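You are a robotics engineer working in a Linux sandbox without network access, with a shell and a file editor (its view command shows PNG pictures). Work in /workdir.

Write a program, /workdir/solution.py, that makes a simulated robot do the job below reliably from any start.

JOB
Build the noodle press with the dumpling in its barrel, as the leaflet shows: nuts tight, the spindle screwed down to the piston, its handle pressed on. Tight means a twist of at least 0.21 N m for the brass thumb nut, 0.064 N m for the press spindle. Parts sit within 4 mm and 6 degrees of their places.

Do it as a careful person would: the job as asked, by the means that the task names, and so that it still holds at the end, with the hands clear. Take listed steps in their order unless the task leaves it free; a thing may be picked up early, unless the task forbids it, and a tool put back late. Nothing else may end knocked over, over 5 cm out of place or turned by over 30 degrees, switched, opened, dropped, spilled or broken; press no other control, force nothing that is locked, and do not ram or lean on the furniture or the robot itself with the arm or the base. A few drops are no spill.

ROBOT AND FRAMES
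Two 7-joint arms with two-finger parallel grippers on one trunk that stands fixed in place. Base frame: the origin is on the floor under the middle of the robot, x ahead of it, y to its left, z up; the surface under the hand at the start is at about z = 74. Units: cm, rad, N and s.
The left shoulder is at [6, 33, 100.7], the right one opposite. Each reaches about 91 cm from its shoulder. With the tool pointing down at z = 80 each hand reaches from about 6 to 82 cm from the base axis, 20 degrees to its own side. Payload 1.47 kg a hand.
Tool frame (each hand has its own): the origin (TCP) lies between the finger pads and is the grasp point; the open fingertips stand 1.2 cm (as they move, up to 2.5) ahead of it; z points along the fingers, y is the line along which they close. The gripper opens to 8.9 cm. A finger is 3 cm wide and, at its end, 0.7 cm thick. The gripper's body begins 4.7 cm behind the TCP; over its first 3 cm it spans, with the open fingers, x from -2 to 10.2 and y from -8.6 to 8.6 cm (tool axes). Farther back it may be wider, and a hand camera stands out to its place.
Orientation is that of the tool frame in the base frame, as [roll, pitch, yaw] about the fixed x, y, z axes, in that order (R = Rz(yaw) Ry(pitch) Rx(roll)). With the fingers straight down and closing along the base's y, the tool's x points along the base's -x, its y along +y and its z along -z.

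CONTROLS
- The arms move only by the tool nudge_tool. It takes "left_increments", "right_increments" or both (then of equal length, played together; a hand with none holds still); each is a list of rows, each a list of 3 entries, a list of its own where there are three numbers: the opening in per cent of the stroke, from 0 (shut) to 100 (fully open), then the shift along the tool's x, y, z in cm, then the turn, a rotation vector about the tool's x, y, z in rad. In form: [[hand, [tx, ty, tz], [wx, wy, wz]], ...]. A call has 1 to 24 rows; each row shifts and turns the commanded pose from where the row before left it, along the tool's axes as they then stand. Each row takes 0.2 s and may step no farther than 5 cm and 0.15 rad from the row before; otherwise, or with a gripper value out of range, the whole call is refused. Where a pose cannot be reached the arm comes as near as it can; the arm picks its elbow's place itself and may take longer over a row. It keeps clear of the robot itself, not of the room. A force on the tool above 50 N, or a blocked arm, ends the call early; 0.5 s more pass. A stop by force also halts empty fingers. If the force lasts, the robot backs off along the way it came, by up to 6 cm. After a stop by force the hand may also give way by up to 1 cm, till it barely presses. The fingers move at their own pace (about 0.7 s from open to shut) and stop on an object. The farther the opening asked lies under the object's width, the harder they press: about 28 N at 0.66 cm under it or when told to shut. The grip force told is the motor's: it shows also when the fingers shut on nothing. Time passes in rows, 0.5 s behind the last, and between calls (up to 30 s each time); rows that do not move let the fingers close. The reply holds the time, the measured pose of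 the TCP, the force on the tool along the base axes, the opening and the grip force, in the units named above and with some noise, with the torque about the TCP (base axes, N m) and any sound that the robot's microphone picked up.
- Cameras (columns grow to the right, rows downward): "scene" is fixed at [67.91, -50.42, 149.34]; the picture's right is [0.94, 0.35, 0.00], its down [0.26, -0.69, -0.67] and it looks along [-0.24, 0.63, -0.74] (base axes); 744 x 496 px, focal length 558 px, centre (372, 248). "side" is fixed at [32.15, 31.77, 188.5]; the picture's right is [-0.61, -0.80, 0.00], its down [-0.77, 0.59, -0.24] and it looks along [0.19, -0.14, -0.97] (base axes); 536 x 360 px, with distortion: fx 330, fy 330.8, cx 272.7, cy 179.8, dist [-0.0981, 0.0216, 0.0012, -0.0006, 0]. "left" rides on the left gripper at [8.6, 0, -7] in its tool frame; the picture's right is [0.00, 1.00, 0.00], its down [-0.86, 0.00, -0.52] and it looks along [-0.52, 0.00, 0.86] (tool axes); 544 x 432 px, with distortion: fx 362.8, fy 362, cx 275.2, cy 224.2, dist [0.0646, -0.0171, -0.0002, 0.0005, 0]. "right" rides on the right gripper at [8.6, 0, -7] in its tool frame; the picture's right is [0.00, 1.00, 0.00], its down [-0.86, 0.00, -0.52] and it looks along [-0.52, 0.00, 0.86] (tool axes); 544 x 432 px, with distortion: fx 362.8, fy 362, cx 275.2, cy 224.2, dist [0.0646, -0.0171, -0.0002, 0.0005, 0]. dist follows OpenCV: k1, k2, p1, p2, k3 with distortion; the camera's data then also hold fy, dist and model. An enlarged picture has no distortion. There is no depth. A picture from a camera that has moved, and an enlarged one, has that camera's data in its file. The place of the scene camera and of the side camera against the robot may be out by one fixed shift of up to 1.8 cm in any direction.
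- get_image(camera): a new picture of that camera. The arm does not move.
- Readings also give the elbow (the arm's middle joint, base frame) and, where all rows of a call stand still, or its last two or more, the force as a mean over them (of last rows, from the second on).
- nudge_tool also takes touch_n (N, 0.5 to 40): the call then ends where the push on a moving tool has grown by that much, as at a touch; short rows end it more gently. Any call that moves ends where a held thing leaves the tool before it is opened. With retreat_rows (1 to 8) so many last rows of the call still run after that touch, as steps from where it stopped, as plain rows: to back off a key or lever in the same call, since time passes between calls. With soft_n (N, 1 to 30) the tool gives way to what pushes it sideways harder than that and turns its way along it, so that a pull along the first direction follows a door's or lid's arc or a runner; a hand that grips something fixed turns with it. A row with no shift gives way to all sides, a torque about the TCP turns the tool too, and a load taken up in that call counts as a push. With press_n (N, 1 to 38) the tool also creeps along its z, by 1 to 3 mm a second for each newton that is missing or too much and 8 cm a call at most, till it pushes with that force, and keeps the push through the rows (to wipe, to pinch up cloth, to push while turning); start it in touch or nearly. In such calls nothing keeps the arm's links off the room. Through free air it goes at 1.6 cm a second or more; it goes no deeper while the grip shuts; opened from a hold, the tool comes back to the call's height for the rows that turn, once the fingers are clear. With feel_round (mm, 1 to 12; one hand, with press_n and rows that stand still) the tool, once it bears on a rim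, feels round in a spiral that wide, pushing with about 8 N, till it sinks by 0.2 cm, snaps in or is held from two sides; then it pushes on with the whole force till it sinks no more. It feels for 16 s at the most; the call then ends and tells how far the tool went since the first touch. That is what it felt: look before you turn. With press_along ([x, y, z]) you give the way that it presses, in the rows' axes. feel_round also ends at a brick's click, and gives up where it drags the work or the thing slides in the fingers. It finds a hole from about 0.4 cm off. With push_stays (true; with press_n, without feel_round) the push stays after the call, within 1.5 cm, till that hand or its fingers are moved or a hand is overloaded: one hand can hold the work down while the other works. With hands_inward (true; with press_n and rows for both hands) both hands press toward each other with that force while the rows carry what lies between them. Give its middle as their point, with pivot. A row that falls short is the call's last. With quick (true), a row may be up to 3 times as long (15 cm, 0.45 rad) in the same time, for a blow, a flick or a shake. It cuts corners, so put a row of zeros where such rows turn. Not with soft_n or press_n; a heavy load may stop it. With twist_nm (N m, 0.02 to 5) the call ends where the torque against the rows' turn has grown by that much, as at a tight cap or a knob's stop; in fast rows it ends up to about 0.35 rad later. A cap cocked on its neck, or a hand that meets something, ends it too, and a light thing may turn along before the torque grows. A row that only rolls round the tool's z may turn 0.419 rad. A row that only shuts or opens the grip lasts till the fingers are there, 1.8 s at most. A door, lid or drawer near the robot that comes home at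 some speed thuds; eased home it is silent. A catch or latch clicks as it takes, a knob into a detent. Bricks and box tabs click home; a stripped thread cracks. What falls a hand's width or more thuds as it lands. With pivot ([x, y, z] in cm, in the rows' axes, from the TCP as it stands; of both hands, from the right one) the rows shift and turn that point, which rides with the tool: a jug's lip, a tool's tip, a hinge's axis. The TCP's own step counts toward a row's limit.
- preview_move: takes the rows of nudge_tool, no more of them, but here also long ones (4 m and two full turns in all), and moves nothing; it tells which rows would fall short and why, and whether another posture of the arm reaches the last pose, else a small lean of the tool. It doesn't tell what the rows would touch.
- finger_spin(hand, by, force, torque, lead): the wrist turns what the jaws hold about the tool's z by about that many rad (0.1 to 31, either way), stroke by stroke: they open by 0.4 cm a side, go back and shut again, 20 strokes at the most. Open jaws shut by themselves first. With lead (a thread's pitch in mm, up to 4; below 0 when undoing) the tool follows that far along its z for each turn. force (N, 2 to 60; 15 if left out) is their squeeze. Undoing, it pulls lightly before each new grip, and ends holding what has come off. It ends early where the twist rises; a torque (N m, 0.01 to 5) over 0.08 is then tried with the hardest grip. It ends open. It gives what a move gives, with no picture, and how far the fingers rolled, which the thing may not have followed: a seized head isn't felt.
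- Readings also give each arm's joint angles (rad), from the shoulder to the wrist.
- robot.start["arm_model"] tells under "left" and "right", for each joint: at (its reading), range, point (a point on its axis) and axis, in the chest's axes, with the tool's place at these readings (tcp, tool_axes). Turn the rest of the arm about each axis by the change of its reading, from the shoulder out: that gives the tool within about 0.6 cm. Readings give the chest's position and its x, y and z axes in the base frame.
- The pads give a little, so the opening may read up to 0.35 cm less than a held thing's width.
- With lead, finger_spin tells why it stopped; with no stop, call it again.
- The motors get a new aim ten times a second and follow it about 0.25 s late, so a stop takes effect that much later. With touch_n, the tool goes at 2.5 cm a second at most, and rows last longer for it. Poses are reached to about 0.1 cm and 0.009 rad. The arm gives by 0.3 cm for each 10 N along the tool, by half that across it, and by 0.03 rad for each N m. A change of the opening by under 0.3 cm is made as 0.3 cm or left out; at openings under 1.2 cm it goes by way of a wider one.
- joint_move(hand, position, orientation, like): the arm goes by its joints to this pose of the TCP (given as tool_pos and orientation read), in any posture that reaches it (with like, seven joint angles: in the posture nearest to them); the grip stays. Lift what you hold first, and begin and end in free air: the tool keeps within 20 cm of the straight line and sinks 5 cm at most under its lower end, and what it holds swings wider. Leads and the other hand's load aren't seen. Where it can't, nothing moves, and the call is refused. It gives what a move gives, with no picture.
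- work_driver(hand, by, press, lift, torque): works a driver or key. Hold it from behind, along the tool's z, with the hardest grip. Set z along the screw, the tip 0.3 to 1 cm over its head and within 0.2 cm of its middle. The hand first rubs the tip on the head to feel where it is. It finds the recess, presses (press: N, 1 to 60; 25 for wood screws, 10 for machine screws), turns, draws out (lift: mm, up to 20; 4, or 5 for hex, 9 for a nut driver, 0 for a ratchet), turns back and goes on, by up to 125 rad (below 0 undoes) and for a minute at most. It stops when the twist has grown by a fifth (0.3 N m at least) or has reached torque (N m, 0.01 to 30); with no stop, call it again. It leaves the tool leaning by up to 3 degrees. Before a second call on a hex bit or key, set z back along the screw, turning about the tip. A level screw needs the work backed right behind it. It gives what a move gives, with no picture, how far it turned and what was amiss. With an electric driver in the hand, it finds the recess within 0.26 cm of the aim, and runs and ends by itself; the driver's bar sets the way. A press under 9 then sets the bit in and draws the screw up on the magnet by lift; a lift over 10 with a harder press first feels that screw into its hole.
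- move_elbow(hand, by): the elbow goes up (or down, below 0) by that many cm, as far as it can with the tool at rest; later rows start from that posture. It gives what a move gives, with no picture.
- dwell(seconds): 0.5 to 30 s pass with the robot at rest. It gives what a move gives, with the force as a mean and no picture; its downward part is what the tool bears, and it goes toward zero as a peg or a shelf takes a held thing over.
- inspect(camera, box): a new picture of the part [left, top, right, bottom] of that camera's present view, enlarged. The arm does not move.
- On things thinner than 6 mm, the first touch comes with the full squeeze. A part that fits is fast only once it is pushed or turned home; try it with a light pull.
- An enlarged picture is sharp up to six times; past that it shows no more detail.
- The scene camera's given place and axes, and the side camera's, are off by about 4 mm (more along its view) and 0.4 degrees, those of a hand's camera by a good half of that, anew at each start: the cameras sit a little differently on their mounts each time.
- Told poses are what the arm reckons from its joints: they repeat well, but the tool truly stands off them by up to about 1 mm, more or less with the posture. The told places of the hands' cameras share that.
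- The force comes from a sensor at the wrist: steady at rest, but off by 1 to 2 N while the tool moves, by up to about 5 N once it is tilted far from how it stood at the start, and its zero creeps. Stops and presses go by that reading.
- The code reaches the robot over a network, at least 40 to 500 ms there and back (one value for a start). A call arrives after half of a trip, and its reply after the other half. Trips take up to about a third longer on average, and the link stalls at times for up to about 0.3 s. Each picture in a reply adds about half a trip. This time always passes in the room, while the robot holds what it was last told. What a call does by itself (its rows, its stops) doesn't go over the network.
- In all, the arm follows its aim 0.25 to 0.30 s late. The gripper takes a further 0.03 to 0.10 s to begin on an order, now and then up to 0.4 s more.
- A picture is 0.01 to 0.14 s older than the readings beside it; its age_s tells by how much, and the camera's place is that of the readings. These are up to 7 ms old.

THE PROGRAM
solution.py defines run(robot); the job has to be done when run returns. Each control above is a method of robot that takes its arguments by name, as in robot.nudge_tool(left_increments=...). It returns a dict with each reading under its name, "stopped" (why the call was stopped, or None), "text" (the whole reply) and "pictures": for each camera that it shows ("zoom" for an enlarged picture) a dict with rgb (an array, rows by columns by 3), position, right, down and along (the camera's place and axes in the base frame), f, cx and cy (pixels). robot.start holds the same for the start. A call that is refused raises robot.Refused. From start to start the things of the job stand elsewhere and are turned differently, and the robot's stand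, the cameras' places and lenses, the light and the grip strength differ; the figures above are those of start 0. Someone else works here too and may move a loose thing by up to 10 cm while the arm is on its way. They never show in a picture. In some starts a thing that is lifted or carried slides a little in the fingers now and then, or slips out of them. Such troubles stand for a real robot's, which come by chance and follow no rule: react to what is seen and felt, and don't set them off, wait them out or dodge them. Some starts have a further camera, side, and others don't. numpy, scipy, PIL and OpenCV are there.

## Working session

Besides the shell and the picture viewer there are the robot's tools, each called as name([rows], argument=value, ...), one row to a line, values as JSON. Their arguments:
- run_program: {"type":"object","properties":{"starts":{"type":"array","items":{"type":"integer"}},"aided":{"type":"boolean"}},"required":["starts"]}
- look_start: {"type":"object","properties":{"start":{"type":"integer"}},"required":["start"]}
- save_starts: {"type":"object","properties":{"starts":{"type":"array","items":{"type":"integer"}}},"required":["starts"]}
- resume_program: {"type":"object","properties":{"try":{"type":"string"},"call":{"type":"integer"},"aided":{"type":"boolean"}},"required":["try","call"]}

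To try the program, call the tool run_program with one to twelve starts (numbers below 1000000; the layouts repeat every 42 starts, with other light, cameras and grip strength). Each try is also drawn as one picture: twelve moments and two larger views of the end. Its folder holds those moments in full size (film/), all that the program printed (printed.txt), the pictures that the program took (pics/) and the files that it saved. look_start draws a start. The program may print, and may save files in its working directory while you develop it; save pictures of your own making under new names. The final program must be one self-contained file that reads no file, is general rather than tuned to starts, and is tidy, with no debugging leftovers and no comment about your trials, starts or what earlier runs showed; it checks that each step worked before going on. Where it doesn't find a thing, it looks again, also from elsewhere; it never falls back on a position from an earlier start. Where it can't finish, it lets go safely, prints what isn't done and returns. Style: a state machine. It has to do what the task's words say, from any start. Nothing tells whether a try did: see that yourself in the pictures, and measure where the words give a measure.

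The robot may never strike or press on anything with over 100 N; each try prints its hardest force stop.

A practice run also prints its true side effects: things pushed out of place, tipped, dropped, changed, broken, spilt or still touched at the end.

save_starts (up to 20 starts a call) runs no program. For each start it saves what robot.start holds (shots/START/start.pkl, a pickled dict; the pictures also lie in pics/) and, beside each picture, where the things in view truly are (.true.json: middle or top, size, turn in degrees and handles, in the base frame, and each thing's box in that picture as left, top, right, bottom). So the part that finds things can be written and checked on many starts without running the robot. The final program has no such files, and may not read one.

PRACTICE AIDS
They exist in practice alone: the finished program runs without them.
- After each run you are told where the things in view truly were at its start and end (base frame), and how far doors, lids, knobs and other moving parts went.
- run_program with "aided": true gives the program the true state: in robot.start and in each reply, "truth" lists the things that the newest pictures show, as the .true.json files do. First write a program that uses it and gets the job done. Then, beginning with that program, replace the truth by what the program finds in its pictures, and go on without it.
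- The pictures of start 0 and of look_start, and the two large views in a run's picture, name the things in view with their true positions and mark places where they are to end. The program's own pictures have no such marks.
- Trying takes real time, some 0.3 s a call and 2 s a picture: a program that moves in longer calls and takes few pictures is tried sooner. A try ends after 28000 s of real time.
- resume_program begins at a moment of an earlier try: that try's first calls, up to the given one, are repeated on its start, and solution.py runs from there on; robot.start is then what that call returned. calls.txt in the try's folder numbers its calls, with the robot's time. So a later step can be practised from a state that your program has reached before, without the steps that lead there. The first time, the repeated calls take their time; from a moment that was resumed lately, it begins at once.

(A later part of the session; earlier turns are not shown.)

```bash
cd /workdir; cat src/d_arm.py src/e_plan.py | head -c 29000
```

```text
# -------------------------------------------------------------------------------- arms

STROKE = 8.89   # the fingers' widest opening
STILL = [0.0, 0.0, 0.0]


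class Trouble(Exception):
    """Something did not go as planned."""


class Link:
    """The robot, its latest readings and the sounds that it has heard."""

    def __init__(self, robot):
        self.robot, self.reply, self.heard = robot, robot.start, set()

    def call(self, control, **arguments):
        try:
            reply = getattr(self.robot, control)(**arguments)
        except self.robot.Refused as refusal:
            raise Trouble(f"{control} was refused: {refusal}") from refusal
        for sounds in re.findall(r"heard: (.*)", reply["text"]):
            self.heard.update(re.findall(r"\w+", sounds))
        self.reply = {**self.reply, "stopped": None, **reply}
        return self.reply


class Arm:
    """One arm with its hand, its camera and the part that it holds."""

    def __init__(self, link, hand):
        self.link, self.hand, self.side = link, hand, 1 if hand == "left" else -1
        start = link.robot.start
        chest, model = Pose(start["chest position"], np.array(start["chest axes"]).T), start["arm_model"][hand]
        self.zero, self.pivots = np.array(model["at"]), chest(model["point"])
        self.axes = np.array(model["axis"]) @ chest.R.T / norm(model["axis"], axis=1, keepdims=True)
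        self.tool = chest @ Pose(model["tcp"], np.array(model["tool_axes"]).T)
        self.shoulder = self.pivots[0]
        self.parking = Pose([*(self.shoulder + polar(46, self.side * 0.6))[:2], 110], tool_axes(self.side * 0.6))
        self.mount = np.zeros(6)    # the correction of the camera's pose
        self.asked = STROKE
        self.load = None            # the held Body
        self.hold = None            # and its pose in the tool frame
        self.last_view = self.view()

    def reading(self, name):
        return self.link.reply[f"{self.hand}_{name}"]

    @property
    def pose(self):
        return Pose(self.reading("tool_pos"), Rotation.from_euler("xyz", self.reading("orientation")).as_matrix())

    @property
    def width(self):
        return self.reading("width")

    def azimuth(self, point):
        return heading(point - self.shoulder)

    def turn(self, pose):
        """The side that the camera is on, from straight away from the shoulder."""
        return wrap(Pose(R=pose.R * [1, -1, -1]).yaw - self.azimuth(pose.p))

    def joints(self, poses):
        """Joint angles with the elbow up for tool poses; not a number where there are none."""
        p, R = np.array([pose.p for pose in poses]), np.array([pose.R for pose in poses])
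        q = np.array([[-self.side * self.azimuth(pose.p), 0.2, 0, 1.8, 0, 1.2, self.side * self.turn(pose)]
                      for pose in poses])
        for _ in range(16):
            turned, shift, lines = np.tile(np.eye(3), (len(q), 1, 1)), np.zeros((len(q), 3)), []
            for pivot, axis, angles in zip(self.pivots, self.axes, (q - self.zero).T):
                pivot, axis = turned @ pivot + shift, turned @ axis
                spin = rot(axis * angles[:, None])
                turned, shift = spin @ turned, np.einsum("nij,nj->ni", spin, shift - pivot) + pivot
                lines.append((pivot, axis))
            reached = turned @ self.tool.p + shift
            error = np.c_[(p - reached) / 30, rotvec(R @ (turned @ self.tool.R).transpose(0, 2, 1))]
            solved = norm(error, axis=1) < 0.004
            if solved.all():
                break
            rates = np.stack([np.c_[np.cross(axis, reached - pivot) / 30, axis] for pivot, axis in lines], 1)
            rates[:, 2] = 0
            change = np.linalg.solve(rates @ rates.transpose(0, 2, 1) + 3e-4 * np.eye(7), rates @ error[..., None])
            q += change[..., 0] / np.maximum(1, np.abs(change).max(1) / 0.4)
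        return np.where(solved[:, None], q, np.nan)

    def slack(self, poses):
        """How far the joints stay from awkward angles at tool poses; below zero where they do not."""
        q = self.joints(poses).T
        return np.nan_to_num(np.min([q[3] - 0.62, 1.5 - np.abs(q[4]), q[5] - 0.2, 2.75 - np.abs(q[6])], 0), nan=-1)

    def between(self, a, b, step=4.0):
        """Poses from a to b, a row apart, turning the way round that the wrist can."""
        yaw = self.turn(b) - self.turn(a) + wrap(self.azimuth(b.p) - self.azimuth(a.p))
        rest = rotvec(a.R.T @ rot(-yaw * UP) @ b.R)
        count = max(1, math.ceil(max(norm(b.p - a.p) / step, (abs(yaw) + norm(rest)) / 0.14)))
        return [Pose(a.p + t * (b.p - a.p), rot(t * yaw * UP) @ a.R @ rot(t * rest))
                for t in np.arange(1, count + 1) / count]

    def call(self, control, **arguments):
        """Works a control, keeps track of the load, and tells whether the call was cut short."""
        reply = self.link.call(control, **arguments)
        if self.load:
            self.load.pose = self.pose @ self.hold
        return bool(reply["stopped"])

    def nudge(self, steps, **options):
        """Plays (shift, turn) steps; tells whether they were cut short."""
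        rows = [[100 * self.asked / STROKE, list(map(float, shift)), list(map(float, turn))] for shift, turn in steps]
        return any(self.call("nudge_tool", **{f"{self.hand}_increments": rows[k:k + 24]}, **options)
                   for k in range(0, len(rows), 24))

    def follow(self, poses, **options):
        steps = [a.inverse() @ b for a, b in zip([self.pose, *poses], poses)]
        return self.nudge([(step.p, rotvec(step.R)) for step in steps], **options)

    def move(self, *goals, step=4.0, **options):
        """Goes through the goals in straight lines, and makes sure that it got there."""
        stops = [self.pose, *goals]
        stopped = self.follow([pose for a, b in zip(stops, goals) for pose in self.between(a, b, step)], **options)
        for _ in range(2):
            miss = self.pose.inverse() @ goals[-1]
            if norm(miss.p) < 0.25 and norm(rotvec(miss.R)) < 0.02:
                return
            if stopped or norm(miss.p) > 4:
                break
            stopped = self.follow(self.between(self.pose, goals[-1], 1.0))
        if stopped or norm(miss.p) > 1:
            raise Trouble(f"the {self.hand} hand fell short: {self.link.reply['stopped']}")

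    def creep(self, shift, touch, step):
        """Shifts the hand until it meets a force; tells whether it did."""
        return self.follow(self.between(self.pose, self.pose + shift, step), touch_n=touch)

    def press_down(self, force):
        self.nudge([(STILL, STILL)] * 12, press_n=force, press_along=(-UP @ self.pose.R).tolist())

    def grip(self, width):
        self.asked = min(max(float(width), 0.0), STROKE)
        self.nudge([(STILL, STILL)])

    def take(self, body):
        self.load, self.hold = body, self.pose.inverse() @ body.pose

    def unwind(self):
        """Goes to the parking place by the joints, which brings the elbow up."""
        self.move(self.pose + max(0, self.parking.p[2] - self.pose.p[2]) * UP)
        self.call("joint_move", hand=self.hand, position=self.parking.p.tolist(),
                  orientation=Rotation.from_matrix(self.parking.R).as_euler("xyz").tolist(),
                  like=self.joints([self.parking])[0].tolist())

    def view(self):
        """The view in the latest reply."""
        return View(self.link.reply["pictures"][self.hand], self.pose, self.width, self.mount)

    def look(self):
        self.call("get_image", camera=self.hand)
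        self.last_view = self.view()
        return self.last_view

    def viewpoint(self, target, turn, lean, distance):
        """The tool pose from which the camera looks at target."""
        R = tool_axes(self.azimuth(target) + rad(turn), rad(lean))
        return Pose(target - R @ (CAMERA + distance * SIGHT), R)


# ---------------------------------------------------------------------------- planning

SAFE = 2.2   # the gap that a travelling hand keeps to everything
IN_HOLDERS = ("leg", "spindle")


class Scene:
    """What is known to stand on the table."""

    def __init__(self):
        self.trays = []
        self.loose = []     # parts that are still to be built in
        self.press = []     # the foot, and the parts on it in their order
        self.holders = []

    @property
    def bodies(self):
        return self.loose + self.press + self.holders

    def built(self, kind):
        return [body for body in self.press if body.kind == kind]

    def depth(self, points):
        """How far inside a tray points lie."""
        return np.max([tray.depth(points) for tray in self.trays], 0)

    def is_free(self, body, gap):
        """Whether a body keeps that gap to all else that is known; below zero they may touch."""
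        others = self.loose + self.press + ([] if body.kind in (*IN_HOLDERS, "sleeve") else self.holders)
        return all(norm(a.middle - b.middle) > 1 and a.shape.distance(a.pose.local(b.skin)).min() > gap
                   for other in others if other is not body
                   and norm(other.middle - body.middle) < 25 for a, b in ((body, other), (other, body)))

    def obstacles(self, *but):
        """Points on all but some bodies, on the trays' rims, and on the leaflet that leans behind them."""
        points = [body.skin for body in self.bodies if body not in but]
        for tray in self.trays:
            sheet = grid((15, 0), (15, 40), 2.0, 0).reshape(-1, 3)
            sheet = np.c_[tray.half[0] + 2.5 + 0.45 * sheet[:, 0], sheet[:, 1], TABLE + sheet[:, 0]]
            points += [tray.rim, tray.pose(sheet)]
        return np.concatenate(points or [np.zeros((1, 3))])

    def guides(self, step):
        """The bodies that the step's next part goes on or in."""
        guides, number = self.built(step.guide), len(self.built(step.kind))
        return guides[number:number + 1] if len(guides) == step.count else guides

    def place(self, step):
        """Where the step's next part is let go."""
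        foot, guides = self.press[0].pose, self.guides(step)
        middle, yaw = np.mean([guide.top for guide in guides], 0), foot.yaw
        if step.kind == "leg":
            taken = [round(heading(foot.local(leg.pose.p)) / THIRD) % 3 for leg in self.built("leg")]
            socket = min({0, 1, 2}.difference(taken))
            middle, yaw = foot(CORNERS[socket]), yaw + socket * THIRD
        elif len(guides) == 3:
            yaw += np.mean([wrap(heading(leg.top - middle) - yaw, THIRD) for leg in guides])
        return upright([*middle[:2], foot.p[2] + step.seat], yaw)

    def aims(self, step):
        """The points of the guides that the step's next part meets first."""
        points = np.concatenate([guide.skin for guide in self.guides(step)])
        gaps = SHAPES[step.kind].distance((self.place(step) + step.entry * UP).local(points))
        return points[gaps < gaps.min() + 0.5] + 0.1 * UP

    def spots(self, part):
        """Free places on the trays where a part can be put down, nearest to the press first."""
        places = np.concatenate([tray.pose(grid((0, 0), tray.half - part.shape.radius - 2, 2.5, TRAY).reshape(-1, 3))
                                 for tray in self.trays])
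        for body in self.bodies:
            if body is not part:
                places = places[norm((places - body.middle)[:, :2], axis=1) > body.shape.radius + part.shape.radius + 3]
        return sorted(places, key=lambda place: norm(place - self.press[0].pose.p))


def clearance(points, tool, width):
    """The gap between a hand and the nearest of some points, up to 3 cm."""
    boxes, local = hand_boxes(width), tool.local(points)
    local = local[((local > boxes.min((0, 1)) - 3) & (local < boxes.max((0, 1)) + 3)).all(1)]
    outside = np.maximum(boxes[:, 0, None] - local, local - boxes[:, 1, None])
    return norm(np.maximum(outside, 0), axis=-1).min(initial=3.0)


def lowest(tool, width):
    """The height of a hand's lowest corner."""
    boxes = hand_boxes(width)
    return tool.p[2] + (boxes * tool.R[2]).min(1).sum(1).min()


def room(arm, points, tool):
    """The gap round a hand and its load at a tool pose, up to 3 cm."""
    gaps = [clearance(points, tool, arm.width), lowest(tool, arm.width) - TRAY]
    if arm.load:
        shape, pose = arm.load.shape, tool @ arm.hold
        local = pose.local(points)
        local = local[((local > shape.skin.min(0) - 3) & (local < shape.skin.max(0) + 3)).all(1)]
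        gaps += [shape.distance(local).min(initial=3.0), pose(shape.skin)[:, 2].min() - TRAY]
    return min(gaps)


def lookout(arm, tools, aims, scene):
    """The tool pose from which a hand sees the most of some points, the earlier ones preferred."""
    points, others = scene.obstacles(arm.load), [body for body in scene.press if body is not arm.load]
    best = (-math.inf, None)
    for k, (tool, slack) in enumerate(zip(tools, arm.slack(tools))):
        if slack > 0 and room(arm, points, tool) > SAFE:
            load = [Body(arm.load.kind, tool @ arm.hold)] if arm.load else []
            worth = visible(aims, arm.last_view.at(tool), others + load).mean() - 0.2 * k / len(tools)
            best = max(best, (worth, tool), key=lambda each: each[0])
    return best[1]


def route(arm, goal, scene):
    """Poses that take an arm and its load up, across and down to goal, clear of everything."""
    start, gap = arm.pose, functools.partial(room, arm, scene.obstacles(arm.load))

    @functools.cache
    def passable(a, b, margin):
        poses = [a, *arm.between(a, b, 1.8 * margin)]
        if norm((a.p - b.p)[:2]) < 1 and norm(rotvec(a.R.T @ b.R)) < 0.1:
            margin = min(gap(a), gap(b), margin) - 0.4
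        return all(gap(pose) >= margin for pose in poses) and (arm.slack(poses[1:]) > -0.15).all()

    rises = (0, 2, 5, 9, 13, 18, 24)
    line = arm.between(start, goal, 1.0)
    middle = line[len(line) // 2]
    inward = polar(1, arm.azimuth(middle.p) + math.pi)
    vias = [[middle + pull * inward + (z - middle.p[2]) * UP] for pull in (0, 10, 20) for z in (96, 102, 107, 113)]
    ways = [[first, *via, last, goal] for first, via, last in itertools.product(
        [start + rise * UP for rise in rises], [[], *vias], [goal + rise * UP for rise in rises])]
    ways.sort(key=lambda way: norm(np.diff([pose.p for pose in [start, *way]], axis=0), axis=1).sum())
    for margin, way in itertools.product((SAFE, SAFE / 2), ways):
        if all(passable(a, b, margin) for a, b in zip([start, *way], way)):
            return way
    raise Trouble(f"the {arm.hand} hand finds no free way")


@dataclass
class Grasp:
    """A tool pose in a part's frame. Grasps of one family hold the part alike."""
    pose: Pose
    lean: float
    facing: float
    family: tuple
    back: float     # how far along its axis the hand comes in

    def near(self, pose):
        """The tool pose before the hand comes in on a part in that pose."""
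        return pose @ self.pose @ Pose(-self.back * UP)


def grasps(step, leans):
    """The ways to hold a step's part."""
    shape, reach = SHAPES[step.kind], fingertip(step.width)
    period = 90 if step.kind == "leg" else round(math.degrees(shape.period)) or 15
    facings = {"plate": range(30, 360, 60), "handle": (90, 270)}.get(step.kind, range(0, 360, 15))
    inset = min(1.5, (shape.height - step.tips) / 2)
    for lean, facing in itertools.product(leans, facings):
        R = tool_axes(rad(facing), rad(lean))
        pads = (step.tips - inset * R[2, 2] + 1.5 * abs(R[2, 0])) * UP
        if step.kind == "plate":
            pads = pads + polar(3.93, rad(facing + (90 if facing % 120 == 90 else -90)))
        elif step.kind == "dish":
            R = tool_axes(rad(facing), roll=-math.copysign(DISH_WALL, lean))
            pads = polar(4.26, heading(-R[:, 2]), step.tips) - inset * R[:, 2]
        yield Grasp(Pose(pads - (reach - inset) * R[:, 2], R), lean, rad(facing), (lean, facing % period), step.back)


def side_grasp(step, lying, facing, lean):
    """A tool pose on the sides of a part that lies on the floor, with the fingertips just clear of that."""
    height, R = SHAPES[step.kind].height, tool_axes(rad(facing), rad(lean))
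    grip, cos, sin = lying((step.tips + height) / 2 * UP), -R[2, 2], abs(R[2, 0]) + 1e-9
    depth = min((height - step.tips) / 2, 1.5, (grip[2] - 0.2) / (cos + sin))
    aside = max(0, 1.5 - (grip[2] - 0.2 - depth * cos) / sin)
    return lying.inverse() @ Pose(grip + R @ [math.copysign(aside, lean), 0, depth - fingertip(step.width)], R)


def efforts(arm, step, tools, points, above):
    """How hard it is for an arm to come in to tool poses and to rise that far; infinite where it cannot."""
    ways, costs = [[tool, tool @ Pose(-step.back * UP), tool + above * UP] for tool in tools], []
    for (tool, near, _), slack in zip(ways, arm.slack(sum(ways, [])).reshape(-1, 3).min(1)):
        gap = min(clearance(points, each, step.opening) for each in (tool, near)) if slack > 0 else 0
        cost = (3 * max(0.5 - slack, 0) + 2 * max(1.2 - gap, 0) - 0.2 * gap
                + 0.15 * abs(arm.turn(tool)) + 0.01 * norm(tool.p - arm.shoulder))
        costs.append(cost if gap > 0.15 else math.inf)
    return np.array(costs)


def easiest(arm, step, pose, points, above):
    """For each family, the arm's easiest (cost, grasp) on a part in a pose, also when that far above it."""
    options, best = list(grasps(step, step.leans)), {}
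    for grasp, cost in zip(options, efforts(arm, step, [pose @ grasp.pose for grasp in options], points, above)):
        cost += abs(grasp.lean) / 30
        if cost < best.get(grasp.family, (math.inf,))[0]:
            best[grasp.family] = (cost, grasp)
    return best


@dataclass(eq=False)
class Plan:
    """An arm takes a part with one grasp, so that it has the other where it lets go."""
    arm: Arm
    take: Grasp
    put: Grasp
    spot: Pose = None   # where the part is put down; None: it goes on the press

    def tool(self, place):
        """The tool pose that brings the held part to a place."""
        return place @ upright(yaw=self.put.facing - self.take.facing) @ self.arm.hold.inverse()


def bad_luck(failed, arm, family):
    """The cost of trying again what has failed."""
    return 0.4 * sum(plan.arm is arm and plan.take.family == family for plan in failed)


def plan_for(arms, step, part, scene, failed):
    """The easiest way to get a part to the press, by way of a free spot if no arm reaches both."""
    def pairs(takes, puts):
        return [(takes[arm][family][0] + puts[arm][family][0] + bad_luck(failed, arm, family),
                 arm, takes[arm][family][1], puts[arm][family][1])
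                for arm in takes for family in takes[arm].keys() & puts[arm].keys()]

    def options(pose, above):
        return {arm: easiest(arm, step, pose, points, above) for arm in arms}

    points, place = scene.obstacles(part, *scene.built("barrel")), scene.place(step)
    over = max(body.top[2] for body in scene.press) + SAFE - place.p[2] if step.kind != "leg" else 6
    takes, puts = options(part.pose, 6), options(place, over)
    if direct := pairs(takes, puts):
        return Plan(*min(direct, key=lambda pair: pair[0])[1:])
    for spot in scene.spots(part)[:40:2] if step.kind not in IN_HOLDERS else ():
        spot = upright(spot, part.pose.yaw)
        there = options(spot, 6)
        if pairs(there, puts) and (first := pairs(takes, there)):
            return Plan(*min(first, key=lambda pair: pair[0])[1:], spot)
    raise Trouble(f"no hand can bring the {step.kind} to the press")


def plan_righting(arms, step, part, scene, failed):
    """The easiest way to put a toppled part down a quarter turn nearer to upright, else to lay it handier."""
    tilt, points, best = part.pose.tilt, scene.obstacles(part), (math.inf, None)
    lying, places = part.shape.resting(tilt), scene.spots(part)
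    part.pose = Pose(part.pose.p, rot(heading(part.pose.R[:, 2]) * UP) @ lying.R)
    around = np.arange(12) * math.pi / 6
    stands = [upright(place, yaw) for place in places[::len(places) // 12 + 1] for yaw in around]
    ways = [(0, -35, 90), (180, 55, 90), *itertools.product((0, 180), (0, 20, -20, 40), [0])]
    for arm, (facing, lean, turn) in itertools.product(arms, ways) if stands else ():
        put = Grasp(side_grasp(step, lying, facing, lean), lean, 0.0, (facing, lean), step.back)
        takes = [replace(put, pose=upright(yaw=spin) @ put.pose, facing=spin)
                 for spin in (around if tilt > 2.8 else [0.0])]
        taking = efforts(arm, step, [part.pose @ take.pose for take in takes], points, 6)
        cost = taking.min() + bad_luck(failed, arm, put.family) + 5 * (not turn)
        if cost < best[0]:
            spots = [stand @ part.shape.resting(tilt - rad(turn)) for stand in stands]
            putting = efforts(arm, step, [spot @ put.pose for spot in spots], points, 6)
            putting += [1 + spot.R[:, 2] @ polar(1, arm.azimuth(spot.p)) for spot in spots]
            if cost + putting.min() < best[0]:
                best = (cost + putting.min(), Plan(arm, takes[taking.argmin()], put, spots[putting.argmin()]))
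    if not best[1]:
        raise Trouble(f"no hand can stand the {step.kind} up again")
    return best[1]


def plan_strokes(arms, step, pose, points):
    """The arm that turns a threaded part the farthest in a stroke, and its grasps from start to end."""
    for lean in (0, 5, 10, 15):
        runs = []
        for arm in arms:
            options = sorted(grasps(step, [lean]), key=lambda grasp: -arm.turn(pose @ grasp.pose))
            tools = [pose @ grasp.pose for grasp in options]
            slacks = np.minimum(arm.slack(tools), arm.slack([grasp.near(pose) for grasp in options]))
            usable = [slack > 0 and clearance(points, tool, step.opening) > 0.5 for slack, tool in zip(slacks, tools)]
            runs += [(arm, [grasp for _, grasp in run])
                     for good, run in itertools.groupby(zip(usable, options), lambda each: each[0]) if good]
        arm, run = max(runs, key=lambda each: len(each[1]), default=(None, []))
        if len(run) > 5:
            return arm, run
    raise Trouble(f"no hand can turn the {step.kind}")
```

```bash
cd /workdir; sed -n 1,300p src/f_job.py
```

```text
# ----------------------------------------------------------------------------- the job

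MOUNT_PLAY = np.array([0.3, 0.3, 0.3, 0.006, 0.006, 0.006])
PATIENCE = 7    # troubles with one part before the job is given up


class State(enum.Enum):
    SURVEY = enum.auto()        # find the trays and all parts
    CHOOSE = enum.auto()        # pick the next part, the hand and the grasp
    REACH = enum.auto()         # bring the hand up to the part
    GRASP = enum.auto()         # take it and lift it
    PUT_DOWN = enum.auto()      # stand it on a tray, to be taken anew
    ALIGN = enum.auto()         # carry it to the press and line it up
    SEAT = enum.auto()          # lower it into its place
    RELEASE = enum.auto()       # let go and draw back
    CHECK = enum.auto()         # see that it sits where it should
    SCREW = enum.auto()         # turn it tight
    PRESS = enum.auto()         # press it on from above
    RECOVER = enum.auto()       # get clear after trouble
    SEARCH = enum.auto()        # find a part that is not where it was
    FIND_PRESS = enum.auto()    # find the press where it has been moved
    GAUGE = enum.auto()         # feel how far a long part has slid in the fingers
    FINISH = enum.auto()
    GIVE_UP = enum.auto()
    END = enum.auto()


class Job:
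    """The state machine: each state is the method of its name, which returns the next state."""

    def __init__(self, robot):
        self.link = Link(robot)
        self.arms = [Arm(self.link, hand) for hand in ("right", "left")]
        self.arm = None         # the one at work; the other is parked
        self.scene = Scene()
        self.todo = [step for step in LEAFLET for _ in range(step.count)]
        self.part = self.plan = None
        self.origin = None      # where the held part was taken
        self.failed = []        # the plans that ran into trouble with this part, once for each trouble

    @property
    def step(self):
        return self.todo[0]

    def run(self, state=State.SURVEY):
        while state is not State.END:
            try:
                state = self.enter(state)
            except Trouble as trouble:
                print(f"{self.step.kind if self.todo else 'at the end'}: {trouble}")
                self.failed.append(self.plan)
                if state in (State.FINISH, State.GIVE_UP):
                    state = State.END
                elif state is State.SURVEY or len(self.failed) > PATIENCE + 1:
                    state = State.GIVE_UP
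                else:
                    state = State.RECOVER

    def enter(self, state):
        return getattr(self, state.name.lower())()

    # ------------------------------------------------------------------ moving and looking

    def park(self, arm):
        if norm(arm.pose.p - arm.parking.p) > 2:
            arm.move(*route(arm, arm.parking, self.scene))

    def travel(self, arm, goal, **options):
        """Moves a hand to goal round everything, with the other one out of the way."""
        if arm is not self.arm:
            if self.arm:
                self.park(self.arm)
            self.arm = arm
        if abs(arm.reading("joint angles")[2]) > 0.9 and not arm.load and norm(goal.p - arm.pose.p) > 15:
            self.park(arm)
            arm.unwind()
        arm.move(*route(arm, goal, self.scene), **options)

    def look_round(self, arm, target, stations):
        """Views of target from (turn, lean, distance) stations, or from this side of those out of reach."""
        views = []
        for turn, lean, distance in stations:
            for pose in (arm.viewpoint(target, turn, lean, distance), arm.viewpoint(target, turn / 2, 40, distance)):
                if arm.slack([pose])[0] > 0 and room(arm, self.scene.obstacles(arm.load), pose) > SAFE:
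                    self.travel(arm, pose)
                    views.append(arm.look())
                    break
        return views

    def see_press(self, views):
        """Corrects the press's pose as this hand sees it; tells whether it is there."""
        return follow_sliding(views, self.scene.press, 0.2, 5, self.scene.loose) > 0

    # ------------------------------------------------------------------------------ survey

    def survey(self):
        views = {arm: [arm.last_view] for arm in self.arms}
        for arm in self.arms:
            arm.unwind()
        for arm, y in zip(self.arms + self.arms[1:], (-20, 20, 58)):
            views[arm] += self.look_round(arm, np.array([52, y, TRAY]), [(0, 22, 44)])
        rounds = [[(95, 0, 45), (-95, 0, 45), (0, 30, 40)], [(50, 15, 41), (-50, 15, 41), (140, 0, 45)]]
        for stations in rounds:
            trays = find_trays(sum(views.values(), []), (54, 18), (40, 76))
            for arm in self.arms if trays else ():
                tray = min(trays, key=lambda tray: abs(tray.pose.p[1] - 40 * arm.side))
                views[arm] += self.look_round(arm, tray.pose(TRAY * UP), stations)
            self.take_stock(views)
            if not self.missing():
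                return State.CHOOSE
        raise Trouble("not found: " + ", ".join(self.missing()))

    def surveyor(self, point):
        """The arm on whose side of the trays' middle a point lies; the left one has the foot, too."""
        return self.arms[int(point[1] > np.mean([tray.pose.p[1] for tray in self.scene.trays]) - 9)]

    def missing(self):
        found = [body.kind for body in self.scene.bodies]
        return [kind for kind, count in [("foot", 1)] + [(step.kind, step.count) for step in LEAFLET]
                if found.count(kind) < count]

    def take_stock(self, views):
        """Finds the trays and the parts in both hands' views, and corrects the cameras' poses by them."""
        scene, every = self.scene, sum(views.values(), [])
        scene.loose, scene.press, scene.holders = [], [], []
        for kinds, reach in ((("foot", "dish", "plate", "cup", "barrel", "dumpling", "piston", "yoke", "nut"), 0.7),
                             (("leg", "sleeve", "spindle", "handle"), 0.3)):
            scene.trays = find_trays(every, (54, 18), (40, 76))
            if not scene.trays:
                return
            found = [each for kind in kinds for each in self.candidates(every, kind, (54, 18), (34, 70))]
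            for score, body in sorted(found, key=lambda each: -each[0]):
                if score > FAINT and body.kind in self.missing() and scene.is_free(body, 0.15):
                    (scene.press if body.kind == "foot" else scene.loose).append(body)
            for arm in self.arms:
                own = [Group([body], [0.5, 0.5, 0, 0, 0, 0.05 * bool(body.shape.period)])
                       for body in scene.bodies if self.surveyor(body.pose.p) is arm]
                arm.mount = fit(views[arm], own, reach, scene.bodies, MOUNT_PLAY)
        for body in scene.press:
            body.pose = upright(body.pose.p, wrap(body.pose.yaw, THIRD))
        for body in scene.loose:
            if body.kind in (*IN_HOLDERS, "sleeve"):
                scene.holders.append(Body("holder", upright([*body.pose.p[:2], TRAY])))

    def candidates(self, views, kind, centre, span, anywhere=False, tilt=0):
        """Places where the views show a part standing: the foot on the table, the others on the trays."""
        def floor(places):
            depth, tray = self.scene.depth(places), TRAY + 0.1 * (kind in IN_HOLDERS)
            if anywhere:
                on_foot = norm((places - self.scene.press[0].pose.p)[:, :2], axis=1) < 9
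                return np.select([depth > 0, on_foot], [tray, TABLE + STEPS["dish"].seat], TABLE)
            return np.where(depth < -5, TABLE, np.nan) if kind == "foot" else np.where(depth > 1, tray, np.nan)

        most = 4 + (STEPS[kind].count if kind in STEPS else -2)
        found = search(views, kind, SHAPES[kind].resting(rad(tilt)), centre, span, floor, most, self.scene.bodies)
        for _, body in found if kind in IN_HOLDERS else ():
            body.pose = upright(body.pose.p, max(self.scene.trays, key=lambda tray: tray.depth(body.pose.p)).pose.yaw)
        return found

    # --------------------------------------------------------------------- fetching a part

    def choose(self):
        if not self.todo:
            return State.FINISH
        if self.part not in self.scene.loose:
            self.part = min((body for body in self.scene.loose if body.kind == self.step.kind),
                            key=lambda body: norm(body.pose.p - self.scene.press[0].pose.p))
        planner = plan_righting if self.part.is_toppled else plan_for
        self.plan = planner(self.arms, self.step, self.part, self.scene, list(filter(None, self.failed)))
        return State.REACH

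    def reach(self):
        arm, part, scene = self.plan.arm, self.part, self.scene
        arm.grip(self.step.opening)
        for height, step in ((3, 0.3), (0, 0.15)):
            self.travel(arm, self.plan.take.near(part.pose) + height * UP)
            seen = follow_sliding([arm.look()], [part], step, 4, scene.loose + scene.press)
            if seen <= (FAINT if part.kind in IN_HOLDERS else CLEAR):
                raise Trouble("it is not where it was")
        return State.GRASP

    def come_in(self, grasp):
        """Brings the open fingers round the part, feeling for anything in their way."""
        arm, near, goal = self.arm, grasp.near(self.part.pose), self.part.pose @ grasp.pose
        arm.follow([near, *arm.between(near, goal, 0.5)], touch_n=7)
        if norm(arm.pose.p - goal.p) > 0.3:
            raise Trouble("the fingers met something on their way in")

    def is_held(self):
        """Whether the part is between the fingers: by the feel, or by sight if it is too soft for that."""
        arm, step = self.arm, self.step
        if abs(arm.width - step.width) > 0.3 + 0.15 * step.width:
            return False
        return arm.reading("gripper_force") > 0.55 or step.kind == "dumpling" and is_pale([arm.look()], self.part, 80)

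    def check_hold(self):
        if not self.is_held():
            raise Trouble("it is not in the fingers")

    def grasp(self):
        arm, self.origin = self.arm, self.part.pose
        self.come_in(self.plan.take)
        arm.grip(self.step.squeeze)
        self.check_hold()
        arm.take(self.part)
        arm.hold.p[1] = self.plan.take.pose.inverse().p[1]
        arm.move(arm.pose + 3.5 * UP, step=0.8)
        self.check_hold()
        return State.PUT_DOWN if self.plan.spot else State.ALIGN

    def see_load(self):
        """Takes a view, and corrects the held part's pose by it: it may have slid down or along the pads."""
        self.check_hold()
        arm, view = self.arm, self.arm.look()
        if self.step.kind == "dumpling":    # squeezed, it no longer has its drawn shape
            return view
        along = polar(1, heading(arm.pose.R[:, 1]) + math.pi / 2)
        slides = [Pose(shift * along) for shift in np.arange(-1.6, 1.7, 0.2)]
        slides += [Pose(-shift * UP) for shift in np.arange(0.2, 2.7, 0.15) if not self.step.probes]
        play = [0.2, 0.1, 0.1, 0.03, 0.02, 0.003] if self.step.kind == "dish" else [0.2, 0.05, 0.03, 0.003, 0.02, 0.003]
        before = arm.load.pose.R
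        track([view], [arm.load], arm.pose, play, slides, 0.2, 0.1, self.scene.press)
        if self.step.kind == "leg" and norm(rotvec(before.T @ arm.load.pose.R)) < 0.022:
            arm.load.pose = Pose(arm.load.pose.p, before)   # seen from above, so small a tilt is unsure
        arm.take(arm.load)
        return view

    def put_down(self):
        arm, part, spot = self.arm, self.part, self.plan.spot
        self.travel(arm, self.plan.tool(spot) + 4.5 * UP)
        self.see_load()
        arm.move(self.plan.tool(spot) + 3.1 * UP)
        arm.creep(-3.6 * UP, 5, 0.15)
        self.let_go()
        if not part.is_toppled:
            part.pose = upright(part.pose.p, part.pose.yaw)
        part.pose = part.pose + (spot(part.shape.skin)[:, 2].min() - part.skin[:, 2].min()) * UP
        self.failed.append(None)
        return State.CHOOSE if len(self.failed) <= PATIENCE else State.GIVE_UP

    def let_go(self):
        """Opens the fingers and draws them back along their axis."""
        arm = self.arm
        arm.load, arm.asked = None, self.step.opening
        arm.nudge([(STILL, STILL)] * 2 + [(-self.step.back / 4 * UP, STILL)] * 4)

    # ---------------------------------------------------------------------- building it in

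    def gap(self):
        """How far the part is above its place."""
        return self.part.pose.p[2] - self.scene.place(self.step).p[2]

    def hover(self, height, aside=Pose()):
        """The tool pose that holds the part that far above where it meets its guide."""
        return self.plan.tool(self.scene.place(self.step) @ aside) + (self.step.entry + height) * UP

    def lower(self, gap, touch, pace):
        """Lowers the held part to that gap, or until it meets that force."""
        if self.gap() > gap:
            self.arm.creep((gap - self.gap()) * UP, touch, pace)
        self.check_hold()

    def see_place(self, view):
        """Corrects the poses of the press and of the part's guides; tells whether the press is there."""
        if not self.see_press([view]):
            return False
        guides, frame = self.scene.guides(self.step), upright(self.scene.press[0].pose.p)
        if guides[0].kind != "foot":
            fit([view], [Group(guides, [0.05, 0.05, 0, 0, 0, 0.002], frame)], 0.25, self.scene.bodies)
        return True

    def align(self):
        arm, scene, hover = self.arm, self.scene, self.hover(3.5)
        shifts = sorted(itertools.product((0, -3), (0, 3, -3, 6, -6), (0, 3)), key=norm)
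        tools = [hover + (hover.R @ [x, y, 0] * [1, 1, 0] + z * UP) for x, y, z in shifts]
        self.travel(arm, lookout(arm, tools, scene.aims(self.step), scene) or hover)
        if not self.see_place(self.see_load()):
            return State.FIND_PRESS
        self.travel(arm, self.hover(0.9), step=0.4, touch_n=7)
        view = self.see_load()
        if visible(scene.aims(self.step), view, scene.bodies).mean() > 0.2 and not self.see_place(view):
            raise Trouble("the press does not show")
        return State.SEAT

    def seat(self):
        arm, step = self.arm, self.step
        inside = max(step.entry - 0.9, 0)
        tries = [Pose(), *(Pose(polar(0.16, k * math.pi / 3)) for k in (0, 3, 1, 4, 2, 5))]
        if step.kind in ("leg", "plate", "yoke"):
            tries += [upright(yaw=side * (0.07 if step.kind == "leg" else 0.02)) for side in (1, -1)]
        elif step.kind == "handle":
            tries += [Pose(polar(0.3, k * math.pi / 5)) for k in range(10)]
        self.link.heard.clear()
        for aside in tries:
            if not arm.follow([self.hover(1.1, aside), self.hover(0.5, aside)], touch_n=7):
                self.lower(inside - 0.1, 5, 0.1)
            self.check_hold()
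            if self.gap() < (step.entry + inside) / 2:
```

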